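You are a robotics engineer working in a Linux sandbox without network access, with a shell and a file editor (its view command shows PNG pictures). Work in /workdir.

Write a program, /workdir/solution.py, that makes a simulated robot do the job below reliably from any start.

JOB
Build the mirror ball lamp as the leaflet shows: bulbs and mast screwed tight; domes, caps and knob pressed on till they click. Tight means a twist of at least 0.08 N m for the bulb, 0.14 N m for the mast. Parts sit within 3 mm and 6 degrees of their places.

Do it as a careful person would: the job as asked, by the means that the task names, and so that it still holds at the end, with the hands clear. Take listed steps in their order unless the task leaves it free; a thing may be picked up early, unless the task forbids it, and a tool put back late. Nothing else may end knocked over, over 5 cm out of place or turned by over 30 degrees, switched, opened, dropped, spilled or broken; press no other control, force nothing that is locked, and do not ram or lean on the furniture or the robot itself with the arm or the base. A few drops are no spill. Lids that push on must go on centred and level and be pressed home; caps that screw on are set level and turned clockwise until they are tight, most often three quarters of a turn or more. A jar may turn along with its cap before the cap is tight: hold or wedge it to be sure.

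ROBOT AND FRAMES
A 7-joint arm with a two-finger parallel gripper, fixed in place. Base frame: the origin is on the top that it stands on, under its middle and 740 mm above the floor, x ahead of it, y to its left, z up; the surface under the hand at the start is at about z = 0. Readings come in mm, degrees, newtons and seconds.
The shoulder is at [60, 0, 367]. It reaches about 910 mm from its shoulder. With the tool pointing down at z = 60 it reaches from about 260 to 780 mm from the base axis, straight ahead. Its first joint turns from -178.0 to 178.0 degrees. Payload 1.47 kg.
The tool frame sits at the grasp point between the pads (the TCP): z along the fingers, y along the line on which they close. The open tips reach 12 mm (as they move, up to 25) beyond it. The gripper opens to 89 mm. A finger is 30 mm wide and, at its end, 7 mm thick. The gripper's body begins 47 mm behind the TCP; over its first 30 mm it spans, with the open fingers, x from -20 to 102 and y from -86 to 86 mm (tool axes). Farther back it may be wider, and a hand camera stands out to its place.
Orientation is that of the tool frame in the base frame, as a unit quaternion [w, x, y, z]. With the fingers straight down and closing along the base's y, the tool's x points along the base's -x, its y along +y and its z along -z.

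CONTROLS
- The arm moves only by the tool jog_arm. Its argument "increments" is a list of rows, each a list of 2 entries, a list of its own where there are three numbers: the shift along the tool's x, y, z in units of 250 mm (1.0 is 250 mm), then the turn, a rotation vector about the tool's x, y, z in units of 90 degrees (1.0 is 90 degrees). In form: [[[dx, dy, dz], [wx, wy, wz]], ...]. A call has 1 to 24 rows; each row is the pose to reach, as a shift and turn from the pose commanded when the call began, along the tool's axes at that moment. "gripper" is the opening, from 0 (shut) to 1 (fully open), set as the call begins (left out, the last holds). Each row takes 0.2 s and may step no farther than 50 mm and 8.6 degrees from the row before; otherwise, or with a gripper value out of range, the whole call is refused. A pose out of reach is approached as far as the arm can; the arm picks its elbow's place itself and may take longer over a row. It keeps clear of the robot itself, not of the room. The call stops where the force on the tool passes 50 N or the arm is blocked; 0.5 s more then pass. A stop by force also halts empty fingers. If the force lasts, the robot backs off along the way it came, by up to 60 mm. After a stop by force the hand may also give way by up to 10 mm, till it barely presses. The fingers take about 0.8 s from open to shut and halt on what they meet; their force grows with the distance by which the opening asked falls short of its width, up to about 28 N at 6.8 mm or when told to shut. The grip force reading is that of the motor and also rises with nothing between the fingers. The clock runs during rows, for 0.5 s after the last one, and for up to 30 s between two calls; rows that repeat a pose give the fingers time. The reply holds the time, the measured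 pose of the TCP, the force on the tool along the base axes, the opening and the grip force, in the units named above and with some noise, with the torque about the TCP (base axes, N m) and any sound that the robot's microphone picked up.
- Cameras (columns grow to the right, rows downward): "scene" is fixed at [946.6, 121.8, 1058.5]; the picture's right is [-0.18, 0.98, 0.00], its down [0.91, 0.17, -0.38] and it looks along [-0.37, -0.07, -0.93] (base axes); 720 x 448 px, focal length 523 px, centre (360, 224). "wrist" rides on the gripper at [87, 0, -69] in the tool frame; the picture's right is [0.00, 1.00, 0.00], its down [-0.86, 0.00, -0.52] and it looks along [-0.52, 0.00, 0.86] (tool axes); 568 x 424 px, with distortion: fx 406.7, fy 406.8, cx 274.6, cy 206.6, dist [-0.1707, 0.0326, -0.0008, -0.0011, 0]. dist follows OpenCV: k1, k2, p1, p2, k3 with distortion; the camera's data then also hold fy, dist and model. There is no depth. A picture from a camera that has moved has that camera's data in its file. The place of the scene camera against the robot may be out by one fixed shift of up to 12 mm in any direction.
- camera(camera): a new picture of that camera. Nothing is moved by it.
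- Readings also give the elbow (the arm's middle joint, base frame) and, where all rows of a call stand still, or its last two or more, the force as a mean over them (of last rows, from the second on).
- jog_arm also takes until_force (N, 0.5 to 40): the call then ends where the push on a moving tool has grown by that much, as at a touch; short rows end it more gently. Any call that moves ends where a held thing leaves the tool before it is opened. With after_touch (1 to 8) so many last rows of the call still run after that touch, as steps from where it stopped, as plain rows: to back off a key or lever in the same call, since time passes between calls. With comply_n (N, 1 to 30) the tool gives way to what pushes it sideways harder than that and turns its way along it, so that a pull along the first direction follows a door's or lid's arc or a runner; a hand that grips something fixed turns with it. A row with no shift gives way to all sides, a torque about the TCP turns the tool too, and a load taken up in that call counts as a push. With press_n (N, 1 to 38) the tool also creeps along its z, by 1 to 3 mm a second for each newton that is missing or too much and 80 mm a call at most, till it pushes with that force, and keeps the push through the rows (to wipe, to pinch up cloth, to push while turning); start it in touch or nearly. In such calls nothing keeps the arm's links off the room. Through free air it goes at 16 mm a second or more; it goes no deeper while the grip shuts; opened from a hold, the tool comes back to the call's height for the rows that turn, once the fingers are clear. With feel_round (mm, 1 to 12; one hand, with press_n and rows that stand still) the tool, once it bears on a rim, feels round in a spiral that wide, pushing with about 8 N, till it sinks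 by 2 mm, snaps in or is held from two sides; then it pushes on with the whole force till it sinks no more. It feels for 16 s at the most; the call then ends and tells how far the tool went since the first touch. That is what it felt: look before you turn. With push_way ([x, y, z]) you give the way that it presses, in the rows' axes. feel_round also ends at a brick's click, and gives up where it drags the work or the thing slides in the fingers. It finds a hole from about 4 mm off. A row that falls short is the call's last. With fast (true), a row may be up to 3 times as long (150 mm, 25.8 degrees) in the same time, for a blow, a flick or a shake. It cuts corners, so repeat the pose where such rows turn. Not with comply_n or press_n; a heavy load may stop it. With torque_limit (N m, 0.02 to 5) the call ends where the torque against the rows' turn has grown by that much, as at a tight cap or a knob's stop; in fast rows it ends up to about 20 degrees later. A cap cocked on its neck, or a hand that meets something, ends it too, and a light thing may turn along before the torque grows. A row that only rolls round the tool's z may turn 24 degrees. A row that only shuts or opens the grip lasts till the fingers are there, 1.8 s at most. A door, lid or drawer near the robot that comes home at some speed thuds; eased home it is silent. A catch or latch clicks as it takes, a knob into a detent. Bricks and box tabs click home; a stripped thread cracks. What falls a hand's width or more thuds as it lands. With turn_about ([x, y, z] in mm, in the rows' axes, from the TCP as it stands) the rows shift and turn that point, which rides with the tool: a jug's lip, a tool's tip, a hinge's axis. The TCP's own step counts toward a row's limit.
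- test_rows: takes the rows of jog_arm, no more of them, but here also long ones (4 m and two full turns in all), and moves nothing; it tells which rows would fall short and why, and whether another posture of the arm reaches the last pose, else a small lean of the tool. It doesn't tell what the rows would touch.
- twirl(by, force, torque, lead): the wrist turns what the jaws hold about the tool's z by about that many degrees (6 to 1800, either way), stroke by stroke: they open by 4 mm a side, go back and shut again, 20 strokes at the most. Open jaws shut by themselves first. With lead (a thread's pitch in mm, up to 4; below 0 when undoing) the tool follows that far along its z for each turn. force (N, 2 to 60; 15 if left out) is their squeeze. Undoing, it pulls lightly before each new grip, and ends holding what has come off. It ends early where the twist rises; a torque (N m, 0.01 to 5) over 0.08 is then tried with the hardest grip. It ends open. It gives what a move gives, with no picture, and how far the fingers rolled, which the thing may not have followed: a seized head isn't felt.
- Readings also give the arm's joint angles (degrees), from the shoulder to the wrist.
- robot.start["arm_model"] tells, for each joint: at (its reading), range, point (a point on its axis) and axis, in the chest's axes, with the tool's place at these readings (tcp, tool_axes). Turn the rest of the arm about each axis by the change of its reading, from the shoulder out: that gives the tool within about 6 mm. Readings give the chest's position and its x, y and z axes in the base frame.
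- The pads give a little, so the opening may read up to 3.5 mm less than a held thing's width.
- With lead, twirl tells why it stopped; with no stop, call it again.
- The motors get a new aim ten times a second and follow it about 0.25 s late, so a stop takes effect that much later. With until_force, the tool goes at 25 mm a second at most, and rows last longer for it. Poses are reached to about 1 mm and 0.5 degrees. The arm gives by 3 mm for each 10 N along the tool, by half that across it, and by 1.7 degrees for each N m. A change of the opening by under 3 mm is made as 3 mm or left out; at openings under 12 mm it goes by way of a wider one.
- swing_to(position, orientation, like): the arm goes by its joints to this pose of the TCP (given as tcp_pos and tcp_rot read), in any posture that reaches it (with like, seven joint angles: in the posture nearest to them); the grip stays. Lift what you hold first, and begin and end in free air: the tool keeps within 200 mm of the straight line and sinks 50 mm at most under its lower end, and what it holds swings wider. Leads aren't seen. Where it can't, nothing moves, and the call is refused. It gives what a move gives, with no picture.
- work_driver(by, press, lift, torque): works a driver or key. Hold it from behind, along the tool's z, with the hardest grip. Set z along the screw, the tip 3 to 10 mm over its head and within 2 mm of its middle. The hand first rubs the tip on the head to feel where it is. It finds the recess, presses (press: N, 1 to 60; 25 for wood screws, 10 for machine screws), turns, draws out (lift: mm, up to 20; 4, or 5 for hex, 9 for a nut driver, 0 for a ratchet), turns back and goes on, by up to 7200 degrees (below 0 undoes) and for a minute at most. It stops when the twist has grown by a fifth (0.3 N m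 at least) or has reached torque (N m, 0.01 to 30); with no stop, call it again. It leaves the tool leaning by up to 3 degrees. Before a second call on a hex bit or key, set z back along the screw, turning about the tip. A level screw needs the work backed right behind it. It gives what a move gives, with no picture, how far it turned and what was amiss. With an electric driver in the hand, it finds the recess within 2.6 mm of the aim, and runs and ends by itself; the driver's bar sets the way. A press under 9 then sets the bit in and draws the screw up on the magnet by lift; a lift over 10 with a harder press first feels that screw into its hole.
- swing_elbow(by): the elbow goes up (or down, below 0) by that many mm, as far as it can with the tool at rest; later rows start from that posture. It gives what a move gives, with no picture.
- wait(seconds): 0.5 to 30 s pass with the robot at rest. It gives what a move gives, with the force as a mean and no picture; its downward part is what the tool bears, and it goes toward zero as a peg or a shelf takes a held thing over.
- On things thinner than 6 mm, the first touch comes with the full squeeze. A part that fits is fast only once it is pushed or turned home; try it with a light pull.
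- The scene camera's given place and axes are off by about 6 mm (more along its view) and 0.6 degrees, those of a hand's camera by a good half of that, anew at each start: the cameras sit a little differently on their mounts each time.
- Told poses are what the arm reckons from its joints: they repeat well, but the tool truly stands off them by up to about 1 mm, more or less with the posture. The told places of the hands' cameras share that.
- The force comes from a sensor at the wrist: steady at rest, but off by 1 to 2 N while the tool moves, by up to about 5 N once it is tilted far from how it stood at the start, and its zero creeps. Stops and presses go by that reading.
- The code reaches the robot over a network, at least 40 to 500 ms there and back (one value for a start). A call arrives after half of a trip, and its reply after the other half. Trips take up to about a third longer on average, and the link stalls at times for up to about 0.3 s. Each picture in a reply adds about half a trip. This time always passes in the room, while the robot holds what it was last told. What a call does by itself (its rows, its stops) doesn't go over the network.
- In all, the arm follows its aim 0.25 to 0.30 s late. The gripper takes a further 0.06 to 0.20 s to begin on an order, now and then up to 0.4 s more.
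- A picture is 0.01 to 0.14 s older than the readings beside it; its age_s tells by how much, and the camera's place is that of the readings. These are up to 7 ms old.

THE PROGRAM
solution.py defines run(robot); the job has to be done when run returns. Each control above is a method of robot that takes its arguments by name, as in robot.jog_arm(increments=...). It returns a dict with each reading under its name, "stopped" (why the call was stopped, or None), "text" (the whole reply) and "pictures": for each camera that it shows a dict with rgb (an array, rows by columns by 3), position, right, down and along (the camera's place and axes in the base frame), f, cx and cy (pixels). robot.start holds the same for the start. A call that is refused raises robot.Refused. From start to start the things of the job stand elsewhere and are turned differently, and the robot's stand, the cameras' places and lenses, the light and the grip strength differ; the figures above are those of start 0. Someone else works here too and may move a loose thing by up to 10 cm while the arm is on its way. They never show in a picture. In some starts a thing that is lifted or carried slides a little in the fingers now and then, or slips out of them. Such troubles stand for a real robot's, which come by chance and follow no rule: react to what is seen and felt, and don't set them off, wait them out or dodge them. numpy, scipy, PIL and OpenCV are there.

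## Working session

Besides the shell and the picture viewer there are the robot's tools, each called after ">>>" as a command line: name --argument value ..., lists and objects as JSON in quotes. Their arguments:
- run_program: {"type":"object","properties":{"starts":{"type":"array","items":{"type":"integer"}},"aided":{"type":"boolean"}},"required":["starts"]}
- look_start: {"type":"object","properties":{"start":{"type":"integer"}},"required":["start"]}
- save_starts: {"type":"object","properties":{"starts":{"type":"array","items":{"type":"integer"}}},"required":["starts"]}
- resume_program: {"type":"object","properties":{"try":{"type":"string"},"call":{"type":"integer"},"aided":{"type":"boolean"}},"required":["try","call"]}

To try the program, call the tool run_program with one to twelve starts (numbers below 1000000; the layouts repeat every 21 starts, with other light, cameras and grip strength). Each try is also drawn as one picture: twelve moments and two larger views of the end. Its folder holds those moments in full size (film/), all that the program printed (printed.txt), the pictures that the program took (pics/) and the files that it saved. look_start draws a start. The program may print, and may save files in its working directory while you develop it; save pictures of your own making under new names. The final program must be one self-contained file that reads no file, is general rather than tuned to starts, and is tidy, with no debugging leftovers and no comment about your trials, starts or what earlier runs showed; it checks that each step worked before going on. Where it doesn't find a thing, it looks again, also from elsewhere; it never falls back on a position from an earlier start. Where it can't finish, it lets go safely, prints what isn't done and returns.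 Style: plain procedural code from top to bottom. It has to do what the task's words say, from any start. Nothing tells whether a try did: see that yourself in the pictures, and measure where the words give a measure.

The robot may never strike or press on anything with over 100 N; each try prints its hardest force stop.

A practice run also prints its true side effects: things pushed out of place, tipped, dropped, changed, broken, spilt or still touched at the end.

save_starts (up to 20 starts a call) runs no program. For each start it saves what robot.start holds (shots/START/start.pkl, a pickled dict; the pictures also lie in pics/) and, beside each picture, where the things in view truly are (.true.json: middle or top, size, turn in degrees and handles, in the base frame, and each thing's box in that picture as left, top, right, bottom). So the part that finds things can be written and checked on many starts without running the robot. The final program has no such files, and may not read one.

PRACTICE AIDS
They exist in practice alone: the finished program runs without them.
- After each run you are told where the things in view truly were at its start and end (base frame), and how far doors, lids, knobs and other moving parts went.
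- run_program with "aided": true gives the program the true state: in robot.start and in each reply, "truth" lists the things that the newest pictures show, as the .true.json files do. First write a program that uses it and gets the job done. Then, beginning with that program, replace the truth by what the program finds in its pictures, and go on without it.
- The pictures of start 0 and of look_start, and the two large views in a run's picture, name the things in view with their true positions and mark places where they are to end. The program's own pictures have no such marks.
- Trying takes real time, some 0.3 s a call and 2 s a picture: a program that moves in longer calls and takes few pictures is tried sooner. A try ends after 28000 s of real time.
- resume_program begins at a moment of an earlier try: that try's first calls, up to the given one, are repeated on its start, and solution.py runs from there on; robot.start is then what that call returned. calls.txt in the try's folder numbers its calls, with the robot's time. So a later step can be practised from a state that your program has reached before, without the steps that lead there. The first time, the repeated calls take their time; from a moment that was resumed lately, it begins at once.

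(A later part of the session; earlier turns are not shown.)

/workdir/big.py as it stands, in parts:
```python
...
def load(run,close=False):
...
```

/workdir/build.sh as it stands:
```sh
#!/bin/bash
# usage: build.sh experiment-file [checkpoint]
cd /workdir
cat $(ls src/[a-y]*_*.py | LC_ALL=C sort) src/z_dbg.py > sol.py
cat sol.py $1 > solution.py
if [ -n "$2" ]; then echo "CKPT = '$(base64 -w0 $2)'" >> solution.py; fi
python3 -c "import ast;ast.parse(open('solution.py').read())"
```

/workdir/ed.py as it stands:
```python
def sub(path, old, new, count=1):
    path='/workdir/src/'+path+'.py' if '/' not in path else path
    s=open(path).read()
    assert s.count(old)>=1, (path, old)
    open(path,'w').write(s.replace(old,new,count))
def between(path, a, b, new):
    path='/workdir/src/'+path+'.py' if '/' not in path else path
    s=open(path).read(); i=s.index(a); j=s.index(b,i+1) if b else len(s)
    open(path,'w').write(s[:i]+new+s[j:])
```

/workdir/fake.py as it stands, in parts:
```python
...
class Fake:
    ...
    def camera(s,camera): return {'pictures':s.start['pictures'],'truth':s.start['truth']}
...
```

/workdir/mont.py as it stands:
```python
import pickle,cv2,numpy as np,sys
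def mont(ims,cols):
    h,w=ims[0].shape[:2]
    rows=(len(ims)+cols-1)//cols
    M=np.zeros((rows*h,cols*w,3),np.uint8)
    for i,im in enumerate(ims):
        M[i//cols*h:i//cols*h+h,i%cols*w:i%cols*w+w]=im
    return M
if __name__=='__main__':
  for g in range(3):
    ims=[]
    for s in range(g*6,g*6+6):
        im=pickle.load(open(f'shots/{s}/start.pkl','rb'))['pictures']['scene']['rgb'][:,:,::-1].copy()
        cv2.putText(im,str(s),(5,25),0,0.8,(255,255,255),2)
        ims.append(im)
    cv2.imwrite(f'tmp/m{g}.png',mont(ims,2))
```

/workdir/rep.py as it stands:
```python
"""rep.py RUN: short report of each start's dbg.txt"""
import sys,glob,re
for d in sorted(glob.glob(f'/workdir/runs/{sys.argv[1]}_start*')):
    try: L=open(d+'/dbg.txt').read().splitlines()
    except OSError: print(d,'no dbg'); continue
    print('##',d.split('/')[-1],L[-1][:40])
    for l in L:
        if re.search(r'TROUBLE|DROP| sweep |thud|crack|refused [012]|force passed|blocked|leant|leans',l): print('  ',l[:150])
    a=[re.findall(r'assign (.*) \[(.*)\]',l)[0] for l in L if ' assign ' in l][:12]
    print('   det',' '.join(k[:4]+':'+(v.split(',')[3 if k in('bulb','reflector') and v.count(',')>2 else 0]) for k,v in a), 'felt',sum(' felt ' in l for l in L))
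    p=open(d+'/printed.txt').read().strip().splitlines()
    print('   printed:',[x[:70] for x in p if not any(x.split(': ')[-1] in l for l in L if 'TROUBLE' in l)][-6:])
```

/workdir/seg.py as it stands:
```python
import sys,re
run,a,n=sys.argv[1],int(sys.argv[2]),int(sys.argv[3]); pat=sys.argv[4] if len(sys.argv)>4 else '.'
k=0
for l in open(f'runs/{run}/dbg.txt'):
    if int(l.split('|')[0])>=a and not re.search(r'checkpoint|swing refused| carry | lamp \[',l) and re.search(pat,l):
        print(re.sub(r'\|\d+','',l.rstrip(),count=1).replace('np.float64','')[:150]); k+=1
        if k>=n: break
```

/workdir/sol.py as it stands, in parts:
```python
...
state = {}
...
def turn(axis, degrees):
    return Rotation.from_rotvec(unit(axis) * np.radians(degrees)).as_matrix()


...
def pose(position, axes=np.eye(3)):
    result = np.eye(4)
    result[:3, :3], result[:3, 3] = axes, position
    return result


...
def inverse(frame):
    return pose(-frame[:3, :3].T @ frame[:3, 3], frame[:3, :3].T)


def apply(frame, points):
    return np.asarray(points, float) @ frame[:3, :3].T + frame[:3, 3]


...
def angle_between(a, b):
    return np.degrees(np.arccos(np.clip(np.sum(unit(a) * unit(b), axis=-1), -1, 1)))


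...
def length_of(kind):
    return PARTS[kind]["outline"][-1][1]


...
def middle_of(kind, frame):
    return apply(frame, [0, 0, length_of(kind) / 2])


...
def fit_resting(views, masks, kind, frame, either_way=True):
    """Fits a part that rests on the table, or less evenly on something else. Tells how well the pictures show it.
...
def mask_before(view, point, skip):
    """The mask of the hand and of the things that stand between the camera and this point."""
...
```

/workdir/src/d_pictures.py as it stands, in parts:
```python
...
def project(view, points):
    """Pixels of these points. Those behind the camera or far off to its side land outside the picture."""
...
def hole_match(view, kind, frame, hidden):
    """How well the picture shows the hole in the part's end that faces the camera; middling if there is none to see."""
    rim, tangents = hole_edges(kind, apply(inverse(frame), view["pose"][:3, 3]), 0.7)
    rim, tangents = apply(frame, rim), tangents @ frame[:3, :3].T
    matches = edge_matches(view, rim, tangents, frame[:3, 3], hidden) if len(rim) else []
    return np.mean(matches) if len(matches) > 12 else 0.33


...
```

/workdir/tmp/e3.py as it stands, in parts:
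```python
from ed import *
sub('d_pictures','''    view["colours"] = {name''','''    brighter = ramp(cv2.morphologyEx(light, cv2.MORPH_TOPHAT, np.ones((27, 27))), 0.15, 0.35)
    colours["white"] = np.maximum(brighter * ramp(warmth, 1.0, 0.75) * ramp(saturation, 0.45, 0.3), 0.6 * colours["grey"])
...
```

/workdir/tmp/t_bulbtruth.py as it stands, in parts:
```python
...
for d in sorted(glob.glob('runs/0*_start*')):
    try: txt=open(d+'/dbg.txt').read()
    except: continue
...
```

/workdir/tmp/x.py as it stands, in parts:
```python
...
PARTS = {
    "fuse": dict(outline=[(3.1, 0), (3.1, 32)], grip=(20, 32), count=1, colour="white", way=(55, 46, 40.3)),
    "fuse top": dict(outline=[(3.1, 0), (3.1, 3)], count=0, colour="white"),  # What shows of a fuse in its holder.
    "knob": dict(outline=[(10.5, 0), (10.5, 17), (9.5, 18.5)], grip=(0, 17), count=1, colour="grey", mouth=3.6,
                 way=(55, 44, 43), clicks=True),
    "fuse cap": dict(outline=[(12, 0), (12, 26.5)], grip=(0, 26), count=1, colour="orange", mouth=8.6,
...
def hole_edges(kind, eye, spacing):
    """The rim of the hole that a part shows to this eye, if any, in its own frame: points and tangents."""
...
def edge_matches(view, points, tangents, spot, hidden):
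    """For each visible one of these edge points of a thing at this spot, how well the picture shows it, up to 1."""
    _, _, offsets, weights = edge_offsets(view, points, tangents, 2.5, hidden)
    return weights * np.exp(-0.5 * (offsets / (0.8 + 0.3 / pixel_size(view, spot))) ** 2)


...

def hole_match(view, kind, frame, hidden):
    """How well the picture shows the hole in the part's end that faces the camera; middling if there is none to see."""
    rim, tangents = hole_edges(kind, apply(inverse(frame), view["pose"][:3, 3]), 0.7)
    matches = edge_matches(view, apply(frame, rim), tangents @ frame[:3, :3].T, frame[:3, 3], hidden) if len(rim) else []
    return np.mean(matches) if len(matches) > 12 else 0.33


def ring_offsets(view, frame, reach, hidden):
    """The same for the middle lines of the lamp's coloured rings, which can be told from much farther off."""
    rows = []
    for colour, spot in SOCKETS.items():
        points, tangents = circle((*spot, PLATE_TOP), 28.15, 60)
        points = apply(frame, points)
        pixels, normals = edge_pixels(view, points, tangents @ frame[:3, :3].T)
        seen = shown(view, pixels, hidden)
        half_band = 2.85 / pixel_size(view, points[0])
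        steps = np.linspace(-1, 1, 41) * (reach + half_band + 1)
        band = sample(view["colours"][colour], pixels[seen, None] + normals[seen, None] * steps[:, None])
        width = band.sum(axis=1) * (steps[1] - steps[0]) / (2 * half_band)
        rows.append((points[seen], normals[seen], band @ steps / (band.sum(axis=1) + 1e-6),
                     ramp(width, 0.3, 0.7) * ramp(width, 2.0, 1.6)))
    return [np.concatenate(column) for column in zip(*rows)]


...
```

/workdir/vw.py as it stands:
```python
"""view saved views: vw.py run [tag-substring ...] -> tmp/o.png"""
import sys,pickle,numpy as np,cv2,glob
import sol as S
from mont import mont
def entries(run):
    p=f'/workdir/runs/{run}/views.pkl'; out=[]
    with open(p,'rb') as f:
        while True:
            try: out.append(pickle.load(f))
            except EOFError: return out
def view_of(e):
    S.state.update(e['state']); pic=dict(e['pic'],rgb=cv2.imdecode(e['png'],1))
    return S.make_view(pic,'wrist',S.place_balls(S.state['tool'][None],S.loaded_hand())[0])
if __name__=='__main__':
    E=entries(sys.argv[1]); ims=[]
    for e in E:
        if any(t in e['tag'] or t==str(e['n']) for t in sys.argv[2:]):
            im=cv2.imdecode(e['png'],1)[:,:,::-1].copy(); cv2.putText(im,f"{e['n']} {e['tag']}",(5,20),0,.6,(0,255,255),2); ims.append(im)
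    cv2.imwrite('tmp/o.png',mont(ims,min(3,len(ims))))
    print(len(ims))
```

>>> run_program --starts '[1,3,6,9]' --aided true

```text
start 1: the program ran to its end; ended at 811 s after 425 calls; force stops 0; side effects: mb reflector on the floor; mb knob on the floor; picture: runs/044_start1/film.png
truly, at the start (base frame, mm): lamp base middle [495.0, 141.0, 33.0], turned 45.0 degrees; reflector middle [456.0, -49.0, 8.0], turned -56.0 degrees; reflector middle [423.0, -232.0, 8.0], turned -168.0 degrees; reflector middle [279.0, -179.0, 8.0], turned 39.0 degrees; reflector middle [399.0, -120.0, 8.0], turned 15.0 degrees; fuse middle [700.0, 99.0, 21.0], turned 45.0 degrees; collar middle [664.0, 250.0, 7.0], turned -150.0 degrees; mirror ball middle [688.0, 491.0, 45.0], turned -78.0 degrees; bulb middle [592.0, -70.0, 13.0], turned -24.0 degrees; red dome middle [320.0, 94.0, 38.0], turned 48.0 degrees; bulb middle [687.0, 170.0, 13.0], turned -4.0 degrees; yellow dome middle [801.0, 225.0, 25.0], turned 9.0 degrees; bulb middle [496.0, -175.0, 13.0], turned -27.0 degrees; green dome middle [301.0, -93.0, 38.0], turned 25.0 degrees; bulb middle [593.0, 258.0, 13.0], turned 27.0 degrees; blue dome middle [381.0, 13.0, 25.0], turned -106.0 degrees
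truly, at the end (base frame, mm): lamp base middle [495.0, 141.0, 33.0], turned 45.0 degrees; reflector middle [423.0, -232.0, 8.0], turned -168.0 degrees; reflector middle [279.0, -179.0, 8.0], turned 39.0 degrees; reflector middle [399.0, -120.0, 8.0], turned 15.0 degrees; fuse middle [700.0, 99.0, 21.0], turned 45.0 degrees; collar middle [664.0, 250.0, 7.0], turned -150.0 degrees; mirror ball middle [688.0, 491.0, 45.0], turned -78.0 degrees; bulb middle [592.0, -70.0, 13.0], turned -24.0 degrees; red dome middle [320.0, 94.0, 38.0], turned 48.0 degrees; bulb middle [687.0, 170.0, 13.0], turned -4.0 degrees; yellow dome middle [801.0, 225.0, 25.0], turned 9.0 degrees; bulb middle [496.0, -175.0, 13.0], turned -27.0 degrees; green dome middle [301.0, -93.0, 38.0], turned 25.0 degrees; bulb middle [593.0, 258.0, 13.0], turned 27.0 degrees; blue dome middle [381.0, 13.0, 25.0], turned -106.0 degrees; fuse cap middle [830.0, 320.0, 14.0], turned 162.0 degrees

start 3: the program ran to its end; ended at 593 s after 380 calls; force stops 0; side effects: none; picture: runs/044_start3/film.png
truly, at the start (base frame, mm): lamp base middle [318.0, -370.0, 33.0], turned 86.0 degrees; reflector middle [508.0, -654.0, 8.0], turned 147.0 degrees; reflector middle [421.0, -719.0, 8.0], turned 177.0 degrees; reflector middle [394.0, -528.0, 8.0], turned 5.0 degrees; reflector middle [421.0, -650.0, 8.0], turned 162.0 degrees; fuse middle [475.0, -235.0, 21.0], turned 90.0 degrees; collar middle [362.0, 27.0, 7.0], turned -166.0 degrees; mirror ball middle [206.0, -10.0, 45.0], turned 16.0 degrees; bulb middle [505.0, -533.0, 13.0], turned 60.0 degrees; red dome middle [225.0, -562.0, 38.0], turned 97.0 degrees; bulb middle [165.0, -454.0, 13.0], turned -40.0 degrees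; yellow dome middle [187.0, -198.0, 25.0], turned -27.0 degrees; bulb middle [497.0, -77.0, 13.0], turned -3.0 degrees; green dome middle [333.0, -629.0, 25.0], turned 42.0 degrees; bulb middle [332.0, -215.0, 13.0], turned -9.0 degrees; blue dome middle [324.0, -533.0, 38.0], turned 90.0 degrees
truly, at the end (base frame, mm): lamp base middle [318.0, -370.0, 33.0], turned 86.0 degrees; reflector middle [508.0, -654.0, 8.0], turned 147.0 degrees; reflector middle [421.0, -719.0, 8.0], turned 177.0 degrees; reflector middle [386.0, 151.0, 8.0], turned -77.0 degrees; reflector middle [421.0, -650.0, 8.0], turned 162.0 degrees; collar middle [362.0, 27.0, 7.0], turned -166.0 degrees; mirror ball middle [206.0, -10.0, 45.0], turned 16.0 degrees; bulb middle [505.0, -533.0, 13.0], turned 60.0 degrees; red dome middle [225.0, -562.0, 38.0], turned 97.0 degrees; bulb middle [165.0, -454.0, 13.0], turned -40.0 degrees; yellow dome middle [187.0, -198.0, 25.0], turned -27.0 degrees; bulb middle [497.0, -77.0, 13.0], turned -3.0 degrees; green dome middle [333.0, -629.0, 25.0], turned 42.0 degrees; bulb middle [332.0, -215.0, 13.0], turned -9.0 degrees; blue dome middle [324.0, -533.0, 38.0], turned 90.0 degrees; fuse cap middle [448.0, 46.0, 14.0], turned 175.0 degrees

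start 6: the program ran to its end; ended at 539 s after 307 calls; force stops 0; side effects: none; picture: runs/044_start6/film.png
truly, at the start (base frame, mm): lamp base middle [460.0, 177.0, 33.0], turned 45.0 degrees; reflector middle [417.0, -98.0, 8.0], turned 104.0 degrees; reflector middle [474.0, -140.0, 8.0], turned -12.0 degrees; reflector middle [380.0, -193.0, 8.0], turned 22.0 degrees; reflector middle [223.0, -169.0, 8.0], turned -21.0 degrees; fuse middle [651.0, 143.0, 21.0], turned 47.0 degrees; collar middle [639.0, 21.0, 7.0], turned -34.0 degrees; mirror ball middle [533.0, 360.0, 45.0], turned -5.0 degrees; bulb middle [412.0, 25.0, 13.0], turned 59.0 degrees; red dome middle [245.0, 91.0, 25.0], turned 19.0 degrees; bulb middle [315.0, 221.0, 13.0], turned 42.0 degrees; yellow dome middle [787.0, 234.0, 25.0], turned 93.0 degrees; bulb middle [362.0, -54.0, 13.0], turned 157.0 degrees; bulb middle [338.0, -125.0, 13.0], turned 39.0 degrees; blue dome middle [323.0, 34.0, 25.0], turned 2.0 degrees; fuse cap middle [820.0, 348.0, 14.0], turned 129.0 degrees
truly, at the end (base frame, mm): lamp base middle [460.0, 177.0, 33.0], turned 45.0 degrees; reflector middle [180.0, -260.0, 20.0], turned 101.0 degrees; reflector middle [474.0, -140.0, 8.0], turned -12.0 degrees; reflector middle [380.0, -193.0, 8.0], turned 22.0 degrees; reflector middle [220.0, -167.0, 8.0], turned -19.0 degrees; fuse middle [651.0, 143.0, 21.0], turned 47.0 degrees; collar middle [639.0, 21.0, 7.0], turned -34.0 degrees; mirror ball middle [533.0, 360.0, 45.0], turned -5.0 degrees; bulb middle [412.0, 25.0, 13.0], turned 59.0 degrees; red dome middle [245.0, 91.0, 25.0], turned 19.0 degrees; bulb middle [315.0, 221.0, 13.0], turned 42.0 degrees; yellow dome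 middle [787.0, 234.0, 25.0], turned 93.0 degrees; bulb middle [302.0, -31.0, 13.0], turned -8.0 degrees; green dome middle [263.0, -35.0, 38.0], turned 72.0 degrees; bulb middle [338.0, -125.0, 13.0], turned 39.0 degrees; blue dome middle [323.0, 34.0, 25.0], turned 2.0 degrees

start 9: the program ran to its end; ended at 547 s after 332 calls; force stops 0; side effects: mb tip on the floor; picture: runs/044_start9/film.png
truly, at the start (base frame, mm): lamp base middle [460.0, 106.0, 33.0], turned 45.0 degrees; reflector middle [442.0, -227.0, 8.0], turned -85.0 degrees; reflector middle [385.0, -277.0, 8.0], turned -62.0 degrees; reflector middle [190.0, -194.0, 8.0], turned 35.0 degrees; reflector middle [245.0, 76.0, 8.0], turned -174.0 degrees; fuse middle [676.0, 121.0, 21.0], turned 49.0 degrees; collar middle [806.0, 205.0, 7.0], turned 67.0 degrees; mirror ball middle [646.0, 443.0, 45.0], turned 43.0 degrees; bulb middle [335.0, -241.0, 13.0], turned 134.0 degrees; red dome middle [286.0, -4.0, 25.0], turned -58.0 degrees; bulb middle [701.0, 18.0, 13.0], turned 111.0 degrees; yellow dome middle [494.0, 302.0, 25.0], turned 178.0 degrees; bulb middle [755.0, 153.0, 13.0], turned 152.0 degrees; green dome middle [258.0, -130.0, 25.0], turned 47.0 degrees; bulb middle [496.0, -174.0, 13.0], turned -21.0 degrees; blue dome middle [407.0, -141.0, 25.0], turned 136.0 degrees
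truly, at the end (base frame, mm): lamp base middle [460.0, 106.0, 33.0], turned 45.0 degrees; reflector middle [442.0, -227.0, 8.0], turned -85.0 degrees; reflector middle [385.0, -277.0, 8.0], turned -62.0 degrees; reflector middle [35.0, -153.0, 8.0], turned -97.0 degrees; reflector middle [245.0, 76.0, 8.0], turned -174.0 degrees; fuse middle [676.0, 121.0, 21.0], turned 49.0 degrees; collar middle [806.0, 205.0, 7.0], turned 67.0 degrees; mirror ball middle [646.0, 443.0, 45.0], turned 43.0 degrees; bulb middle [335.0, -241.0, 13.0], turned 134.0 degrees; red dome middle [286.0, -4.0, 25.0], turned -58.0 degrees; bulb middle [701.0, 18.0, 13.0], turned 111.0 degrees; yellow dome middle [494.0, 302.0, 25.0], turned 178.0 degrees; bulb middle [755.0, 153.0, 13.0], turned 152.0 degrees; green dome middle [258.0, -130.0, 25.0], turned 47.0 degrees; bulb middle [496.0, -174.0, 13.0], turned -21.0 degrees; blue dome middle [370.0, -185.0, 25.0], turned -133.0 degrees
```

```bash
cd /workdir; export PYTHONPATH=.:$PYTHONPATH; grep -H " ends \|TROUBLE" runs/044_start*/dbg.txt | sed 's#runs/044_start##; s#/dbg.txt##' | cut -c1-130; cat > tmp/t_holeshow.py <<'E'
import sys,glob,cv2,numpy as np, sol as S
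from vw import entries, view_of
from mont import mont
ims=[]
for d in sorted(glob.glob(f'runs/{sys.argv[1]}_start*')):
    E=entries(d[5:])
    for i,e in enumerate(E[:-1]):
        if not e['tag'].startswith('hole ') or E[i-1]['tag']==e['tag']: continue
        kind=e['tag'][5:]; v=view_of(e); cam=v['pose']
        ts=[t for t in E[i+1]['state']['things'] if t['kind']==kind and t['pose'] is not None]
        t0=min([t for t in e['state']['things'] if t['kind']==kind and t['pose'] is not None],key=lambda t:S.angle_between(t['pose'][:3,3]-cam[:3,3],cam[:3,2]))
        f=min([t['pose'] for t in ts]+[t0['pose']],key=lambda f:np.linalg.norm(S.middle_of(kind,f)-S.middle_of(kind,t0['pose'])).round())
        im=cv2.imdecode(e['png'],1)[:,:,::-1]; c=np.clip(S.project(v,S.middle_of(kind,f)).astype(int),0,[567,423]); im=np.pad(im,((60,60),(60,60),(0,0)))[c[1]+10:c[1]+110,c[0]+10:c[0]+110]
        im=cv2.resize(im,(150,150)); mouth=S.apply(S.inverse(f),cam[:3,3])[2]<0
        cv2.putText(im,f'{d[14:]}:{e["n"]} '+('FOOT' if mouth else 'top'),(2,12),0,.42,(0,255,255),1); ims.append(im)
cv2.imwrite('tmp/o.png',mont(ims[:48],8))
E
python3 tmp/t_holeshow.py 044
```

```text
1:68|137 ends top cap 0.93 [0.33,0.73] 0.7 err -
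1:113|216 ends knob 0.91 [0.33,0.71] 0.75 err -
1:127|243 TROUBLE the fingers did not close on the fuse cap
1:158|296 ends reflector 0.82 [0.78,0.01] 0.82 err [0.3,-0.2,0.4] tilt 0/0
1:183|342 ends top cap 0.94 [0.33,0.62] 0.77 err -
1:206|384 ends knob 0.87 [0.33,0.0] 0.82 err -
1:217|406 ends fuse cap 0.9 [0.33,0.02] 0.82 err [0.2,-0.4,0.8] tilt 0/0
1:243|453 ends reflector 0.82 [0.75,0.01] 0.82 err [1.0,-0.2,0.5] tilt 0/0
1:264|490 ends top cap 0.92 [0.33,0.42] 0.82 err -
1:341|638 TROUBLE the knob is not to be seen
1:423|807 ends reflector 0.14 [0.1,0.01] -0.74 err [-132.6,-174.5,-51.7] tilt 0/90
3:63|121 ends top cap 0.91 [0.33,0.12] 0.77 err -
3:94|166 ends knob 0.78 [0.33,0.25] 0.82 err -
3:106|187 TROUBLE the fingers did not close on the fuse cap
3:149|246 ends reflector 0.86 [0.84,0.01] 0.82 err [1.2,-0.0,0.5] tilt 0/0
3:176|289 ends top cap 0.93 [0.33,0.66] 0.73 err -
3:201|330 ends knob 0.95 [0.33,0.03] 0.68 err -
3:211|346 ends fuse cap 0.82 [0.33,0.01] 0.82 err [1.0,-0.6,0.7] tilt 0/0
3:248|398 ends fuse cap 0.88 [0.33,0.84] 0.82 err -
3:273|437 ends reflector 0.8 [0.84,0.0] 0.82 err [1.6,1.0,0.5] tilt 0/0
3:298|472 ends top cap 0.97 [0.33,0.0] 0.82 err -
3:326|512 ends knob 0.92 [0.33,0.0] 0.82 err -
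3:352|550 ends fuse cap 0.87 [0.33,0.62] 0.82 err [1.6,0.0,0.7] tilt 180/0
3:378|590 ends reflector 0.86 [0.85,0.0] 0.82 err [1.6,0.2,0.4] tilt 0/0
6:64|127 ends top cap 0.74 [0.46,0.33] -0.73 err -
6:146|266 ends knob 0.91 [0.33,0.68] 0.69 err -
6:169|307 ends reflector 0.81 [0.8,0.0] 0.82 err [-0.1,0.1,0.4] tilt 0/0
6:193|349 ends top cap 0.88 [0.66,0.33] -0.82 err -
6:214|387 ends knob 0.7 [0.6,0.33] -0.82 err -
6:244|433 ends reflector 0.83 [0.8,0.0] 0.82 err [-0.1,-0.4,0.4] tilt 0/0
6:254|453 TROUBLE the fingers did not close on the top cap
6:280|493 ends knob 0.82 [0.33,0.49] 0.67 err -
6:304|533 ends reflector 0.54 [0.01,0.65] 0.72 err [0.1,-1.4,0.5] tilt 90/90
9:76|132 ends top cap 0.73 [0.52,0.33] -0.74 err -
9:109|179 ends knob 0.75 [0.33,0.03] 0.73 err -
9:143|227 ends fuse cap 0.86 [0.33,0.7] 0.75 err [0.3,0.3,0.0] tilt 90/90
9:166|262 ends reflector 0.81 [0.77,0.0] 0.82 err [1.2,0.9,0.4] tilt 0/0
9:192|300 ends top cap 0.95 [0.33,0.01] 0.82 err -
9:214|350 ends fuse cap 0.82 [0.33,0.25] 0.75 err [1.0,0.6,0.0] tilt 90/90
9:242|389 ends reflector 0.87 [0.72,0.25] -0.82 err [0.2,0.8,0.6] tilt 180/180
9:289|464 TROUBLE the top cap is not to be seen
9:320|525 ends fuse cap 0.89 [0.33,0.03] 0.82 err [0.9,1.0,0.7] tilt 0/0
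9:330|544 TROUBLE the fingers did not close on the reflector
```

View /workdir/tmp/o.png

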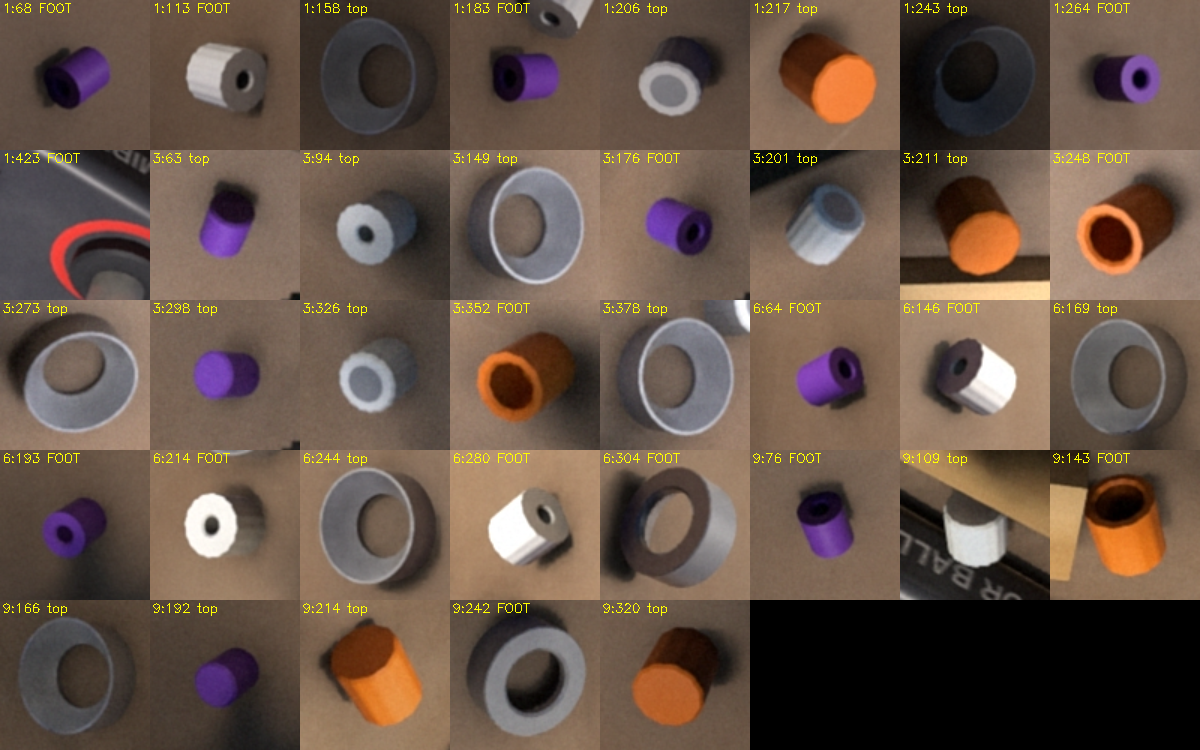

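```bash
cd /workdir; export PYTHONPATH=.:$PYTHONPATH; cat > tmp/t_hole3.py <<'E'
import sys,glob,cv2,pickle,itertools,numpy as np, sol as S, collections
from vw import entries, view_of
S.dbg=lambda *a:None
FOOT=set('1:68 1:113 1:183 1:264 3:94 3:176 3:248 3:352 6:64 6:146 6:193 6:214 6:280 6:304 9:76 9:143 9:242'.split())
def scores(v,kind,g,m,steps):
    fl=g@S.pose([0,0,S.length_of(kind)],S.turn([1,0,0],180))
    ways=sorted((g,fl),key=lambda f:S.apply(S.inverse(f),v['pose'][:3,3])[2])
    return [[max(S.hole_match(v,kind,f@S.pose([x,y,0]),m) for x,y in itertools.product(st,st)) for f in ways] for st in steps]
ST=[(0,),(-.7,0,.7),(-1,0,1),(-1.4,-.7,0,.7,1.4)]
R=collections.defaultdict(list)
for d in sorted(glob.glob('runs/044_start*')):
    E=entries(d[5:])
    for i,e in enumerate(E[:-1]):
        if not e['tag'].startswith('hole ') or E[i-1]['tag']==e['tag']: continue
        kind=e['tag'][5:]; v=view_of(e); cam=v['pose']
        t=min([t for t in S.state['things'] if t['kind']==kind and t['pose'] is not None],key=lambda t:S.angle_between(t['pose'][:3,3]-cam[:3,3],cam[:3,2]))
        m=S.mask_before(v,S.middle_of(kind,t['pose']),[t]); g,sc=S.fit_resting([v],[m],kind,t['pose'],False)
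        if sc<.4: continue
        s=np.array(scores(v,kind,g,m,ST)); R[kind,f'{d[14:]}:{e["n"]}' in FOOT].append(s[:,0]-(s[:,1] if kind=='reflector' else 0))
for run,e,kind,f,tilt,facing in pickle.load(open('tmp/holes.pkl','rb')):
    if f[2,2]<.9 or facing>.9: continue
    v=view_of(e); skip=[x for x in S.state['things'] if x['kind']==kind and x['pose'] is not None and np.linalg.norm(S.middle_of(kind,x['pose'])-S.middle_of(kind,f))<10]
    m=S.mask_before(v,S.middle_of(kind,f),skip); g,sc=S.fit_resting([v],[m],kind,f,False)
    if sc<.4: continue
    s=np.array(scores(v,kind,g,m,ST)); R[kind,False].append(s[:,0]-(s[:,1] if kind=='reflector' else 0))
for k in sorted(R):
    r=np.array(R[k]); print(k,len(r),(np.sort(r,0)[:2] if k[1] else np.sort(r,0)[-2:]).round(2).tolist())
E
python3 tmp/t_hole3.py
```

```text
('fuse cap', False) 21 [[0.13, 0.24, 0.31, 0.34], [0.25, 0.36, 0.41, 0.44]]
('fuse cap', True) 3 [[0.62, 0.67, 0.67, 0.67], [0.7, 0.7, 0.7, 0.7]]
('knob', False) 36 [[0.09, 0.15, 0.19, 0.3], [0.13, 0.15, 0.2, 0.3]]
('knob', True) 5 [[0.25, 0.46, 0.49, 0.53], [0.49, 0.6, 0.6, 0.6]]
('reflector', False) 54 [[-0.28, -0.56, -0.64, -0.72], [-0.26, -0.55, -0.59, -0.71]]
('reflector', True) 2 [[0.47, 0.53, 0.47, 0.48], [0.65, 0.74, 0.77, 0.74]]
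('top cap', False) 27 [[0.05, 0.06, 0.08, 0.15], [0.12, 0.18, 0.24, 0.3]]
('top cap', True) 7 [[0.42, 0.53, 0.54, 0.57], [0.46, 0.56, 0.62, 0.66]]
```

```bash
cd /workdir; export PYTHONPATH=.:$PYTHONPATH; python3 - <<'E'
from ed import *
between('d_pictures', '''def hole_match(''', '''def ring_offsets(''', '''def hole_match(view, kind, frame, hidden):
    """How well the picture shows the hole in the part's end that faces the camera.

    With no hole to see it is middling: more than such a rim would match by chance, which grows with its size.
    """
    rim, tangents = hole_edges(kind, apply(inverse(frame), view["pose"][:3, 3]), 0.7)
    tries = [edge_matches(view, apply(frame, rim + [x, y, 0]), tangents @ frame[:3, :3].T, frame[:3, 3], hidden)
             for x, y in itertools.product((-0.7, 0, 0.7), repeat=2) if len(rim)]
    return max((matches.mean() for matches in tries if len(matches) > 12), default=0.22 + PARTS[kind]["mouth"] / 32)


''')
E
./build.sh empty.py; python3 final.py tmp/x.py; python3 seg.py 044_start1 116 8 | cut -c1-150;  python3 seg.py 044_start3 96 6 | cut -c1-150; python3 seg.py 044_start6 246 6 | cut -c1-150; python3 seg.py 043_start170 400 22 | cut -c1-150
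```

```text
unused: ['run']
long: [] lines 2476
119 refit fuse cap [1.0,-0.6,0.0] turn 0.04 score 0.87 of 0.75 err [0.3,-0.3,0.7] tilt 0/0
125 grip fuse cap 0.0 expected 24.0 F [-0.3,0.2,-0.1]
127 TROUBLE the fingers did not close on the fuse cap
131 refit reflector [0.78,0.2,-0.11] turn 0.05 score 0.85 of 0.75 err [0.4,-0.2,0.5] tilt 0/0
138 grip reflector 37.7 expected 38.8 F [0.0,0.0,-0.1]
148 DROP reflector
152 assign reflector [0.77] [283.5,-279.1,7.5] err [0.5,-0.9,0.5] tilt 0/0
156 close reflector 0.86 [283.7,-279.8,7.6] err [0.3,-0.2,0.4] tilt 0/0
97 refit fuse cap [1.1,-0.3,-0.0] turn 0.11 score 0.87 of 0.75 err -
104 grip fuse cap 0.0 expected 24.0 F [0.2,0.0,-0.1]
106 TROUBLE the fingers did not close on the fuse cap
109 refit reflector [1.1,-0.5,-0.1] turn 0.12 score 0.85 of 0.75 err [0.5,0.3,0.5] tilt 0/0
116 grip reflector 38.9 expected 38.8 F [0.2,0.2,0.0]
139 DROP reflector
248 refit top cap [-0.31,-0.07,-0.01] turn 0.02 score 0.9 of 0.75 err -
252 grip top cap 0.0 expected 16.0 F [-0.4,-0.4,0.2]
254 TROUBLE the fingers did not close on the top cap
257 refit knob [-0.2,-0.28,0.03] turn 0.03 score 0.86 of 0.75 err -
262 grip knob 20.9 expected 21.0 F [-0.5,0.3,0.4]
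268 DROP knob
402    . z 101.3 F [0.3,-0.7,-0.5] T [0.1,0.05,-0.02] w 38.4 {'stopped': 'the twist at the wrist rose to the torque asked for','fingers rolled': 889.0
402 twirled 6.9
404 seated bulb [0.01,-0.05,0.15] [0.79,1.0,1.0] err -
404 ===== bulb c6.4/sl60/tilt31/o18 718.5
408 refit bulb [-2.2,-0.5,0.1] turn 0.34 score 0.86 of 0.75 err -
413 grip bulb 25.5 expected 25.6 F [-0.2,0.9,-0.1]
416    . z 136.8 F [-0.8,1.4,-0.4] T [-0.12,-0.13,-0.14] w 0.0 {'stopped': 'the held thing left the tool','heard': 'thud,thud,thud,thud'}
417    . z 136.3 F [-0.3,1.2,-0.4] T [-0.12,-0.08,-0.12] w 0.0 {'stopped': 'the held thing left the tool','heard': 'thud'}
417 TROUBLE the bulb slipped out of the fingers
421 assign bulb [0.29] [677.9,-55.1,13.5] err -
421 assign bulb [0.29] [635.8,-97.9,13.5] err -
421 assign bulb [0.26] [770.8,38.1,13.5] err -
427 assign bulb [0.43] [474.0,77.0,53.8] err -
431 close bulb 0.41 [472.6,74.3,53.8] err -
431 assign bulb [0.41] [482.5,300.7,53.8] err -
435 close bulb 0.39 [483.9,300.4,53.8] err -
435 assign bulb [0.39] [588.3,174.6,53.8] err -
440 close bulb 0.42 [591.6,175.7,53.8] err -
461 assign bulb [0.34] [443.6,744.3,13.5] err -
461 assign bulb [0.25] [347.9,-411.1,13.5] err -
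461 assign bulb [0.25] [361.5,-397.0,13.5] err -
461 assign bulb [0.37] [511.5,-222.3,31.5] err -
```

```bash
cd /workdir; export PYTHONPATH=.:$PYTHONPATH; cp -r src bak/src_045; python3 rep.py 043 | grep -v "top cap does not go on\|not to be seen\|det blue" | cut -c1-200 | head -60; python3 seg.py 043_start176 560 400 "no way|blue dome|carry" | head -20 | cut -c1-160
```

```text
## 043_start168 3323|6862 put top cap [-0.38,-0.29,-0.38
   126|249 TROUBLE the fuse cap slipped out of the fingers
   214|420 sweep 135 cost 1.5 yaw 42.0 length 180.0 from 982.6 to 879.1 tilt 43.8 roll 0.69 [27.5,88.0,8.5,33.7,6.4,15.7,-113.3]
   261|506 sweep 476 cost 0.28 yaw 60.0 length 80.0 from 870.4 to 812.2 tilt 23.5 roll -0.3 [-0.4,69.5,8.1,55.0,10.0,36.8,88.1]
   639|1427 TROUBLE the top cap slipped out of the fingers
   662|1473 TROUBLE the top cap slipped out of the fingers
   1056|2231 TROUBLE the ball is not where it was
   printed: []
## 043_start169 930|1581 checkpoint end
   printed: ['The lamp is built.']
## 043_start170 1725|3547 checkpoint end
   416|851    . z 136.8 F [-0.8,1.4,-0.4] T [-0.12,-0.13,-0.14] w 0.0 {'stopped': 'the held thing left the tool','heard': 'thud,thud,thud,thud'}
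   417|853    . z 136.3 F [-0.3,1.2,-0.4] T [-0.12,-0.08,-0.12] w 0.0 {'stopped': 'the held thing left the tool','heard': 'thud'}
   417|853 TROUBLE the bulb slipped out of the fingers
   644|1303 TROUBLE the fingers did not close on the bulb
   744|1518 TROUBLE the fingers did not close on the bulb
   832|1704 TROUBLE the fingers did not close on the bulb
   1127|2306 TROUBLE the bulb lies otherwise than it seemed
   1138|2329 TROUBLE the fingers did not close on the bulb
   1227|2514 TROUBLE the fingers did not close on the bulb
   1441|2953 TROUBLE the fingers did not close on the bulb
   1538|3148 TROUBLE the fingers did not close on the bulb
   1725|3547 TROUBLE the fingers did not close on the bulb
   printed: ['Not done: bulb, mast, blue dome, green dome, yellow dome, red dome, co']
## 043_start171 839|1551 checkpoint end
   printed: ['The lamp is built.']
## 043_start172 990|1921 checkpoint end
   723|1500 TROUBLE the red dome is not where it was
   815|1644 TROUBLE the ball slipped out of the fingers
   832|1676 TROUBLE the ball slipped out of the fingers
   880|1755 TROUBLE the ball is not where it was
   printed: ['The lamp is built.']
## 043_start173 929|1568 checkpoint end
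   169|259 TROUBLE the fingers did not close on the reflector
   407|740 TROUBLE the fingers met something on their way to the part
   469|881 TROUBLE the ball slipped out of the fingers
   printed: ['The lamp is built.']
## 043_start174 856|1600 checkpoint end
   216|341 TROUBLE the fingers did not close on the reflector
   printed: ['The lamp is built.']
## 043_start175 912|1636 checkpoint end
   841|1534 TROUBLE the ball is not where it was
   printed: ['The lamp is built.']
## 043_start176 961|1685 checkpoint end
   161|255 TROUBLE the fingers did not close on the reflector
   595|1170 TROUBLE there is no way to set the blue dome down
   877|1567 TROUBLE the fingers did not close on the ball
   printed: ['The lamp is built.']
## 043_start177 944|1708 checkpoint end
   660|1302    . z 138.0 F [-0.2,1.6,-1.1] T [-0.3,0.0,0.1] w 4.4 {'stopped': 'the held thing left the tool','heard': 'thud'}
   661|1304 TROUBLE the green dome slipped out of the fingers
   printed: ['The lamp is built.']
575 refit blue dome [0.55,0.65,0.04] turn 0.34 score 0.74 of 0.61 err -
575 ===== blue dome c5.7/sl60/tilt30/o18 391.8
578 refit blue dome [0.09,0.34,-0.12] turn 0.2 score 0.6 of 0.61 err -
583 grip blue dome 50.5 expected 50.0 F [0.4,-0.3,0.2]
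595 held blue dome foot [0.0,11.5,-4.6] turn 24.5 [0.33,0.28,0.19,0.14,0.41,0.24,0.41,0.07] err -
595 TROUBLE there is no way to set the blue dome down
607 held blue dome foot [2.9,-4.3,-1.4] turn 2.5 [0.78,0.7,0.66,0.82,0.68,0.64,0.6,0.31] err -
610 put blue dome [0.12,-0.17,-0.27] [-0.4,0.6,1.0]
616 assign blue dome [0.47] [374.7,-62.2,25.0] err -
620 close blue dome 0.73 [377.4,-65.1,24.8] err -
620 found blue dome 0.73 [377.4,-65.1,24.8] err -
620 ===== blue dome c5.6/sl60/tilt30/o18 383.0
623 refit blue dome [0.61,-0.09,0.08] turn 0.43 score 0.51 of 0.73 err -
627 grip blue dome 50.5 expected 50.0 F [0.6,-0.4,0.3]
640 held blue dome foot [-0.16,-0.04,0.02] turn 0.22 [1.0,0.9,0.9,0.9,0.8,0.8,0.6,0.3] err -
662 seated blue dome [-0.17,-0.42,-0.66] [0.86,0.83,1.0] err -
```

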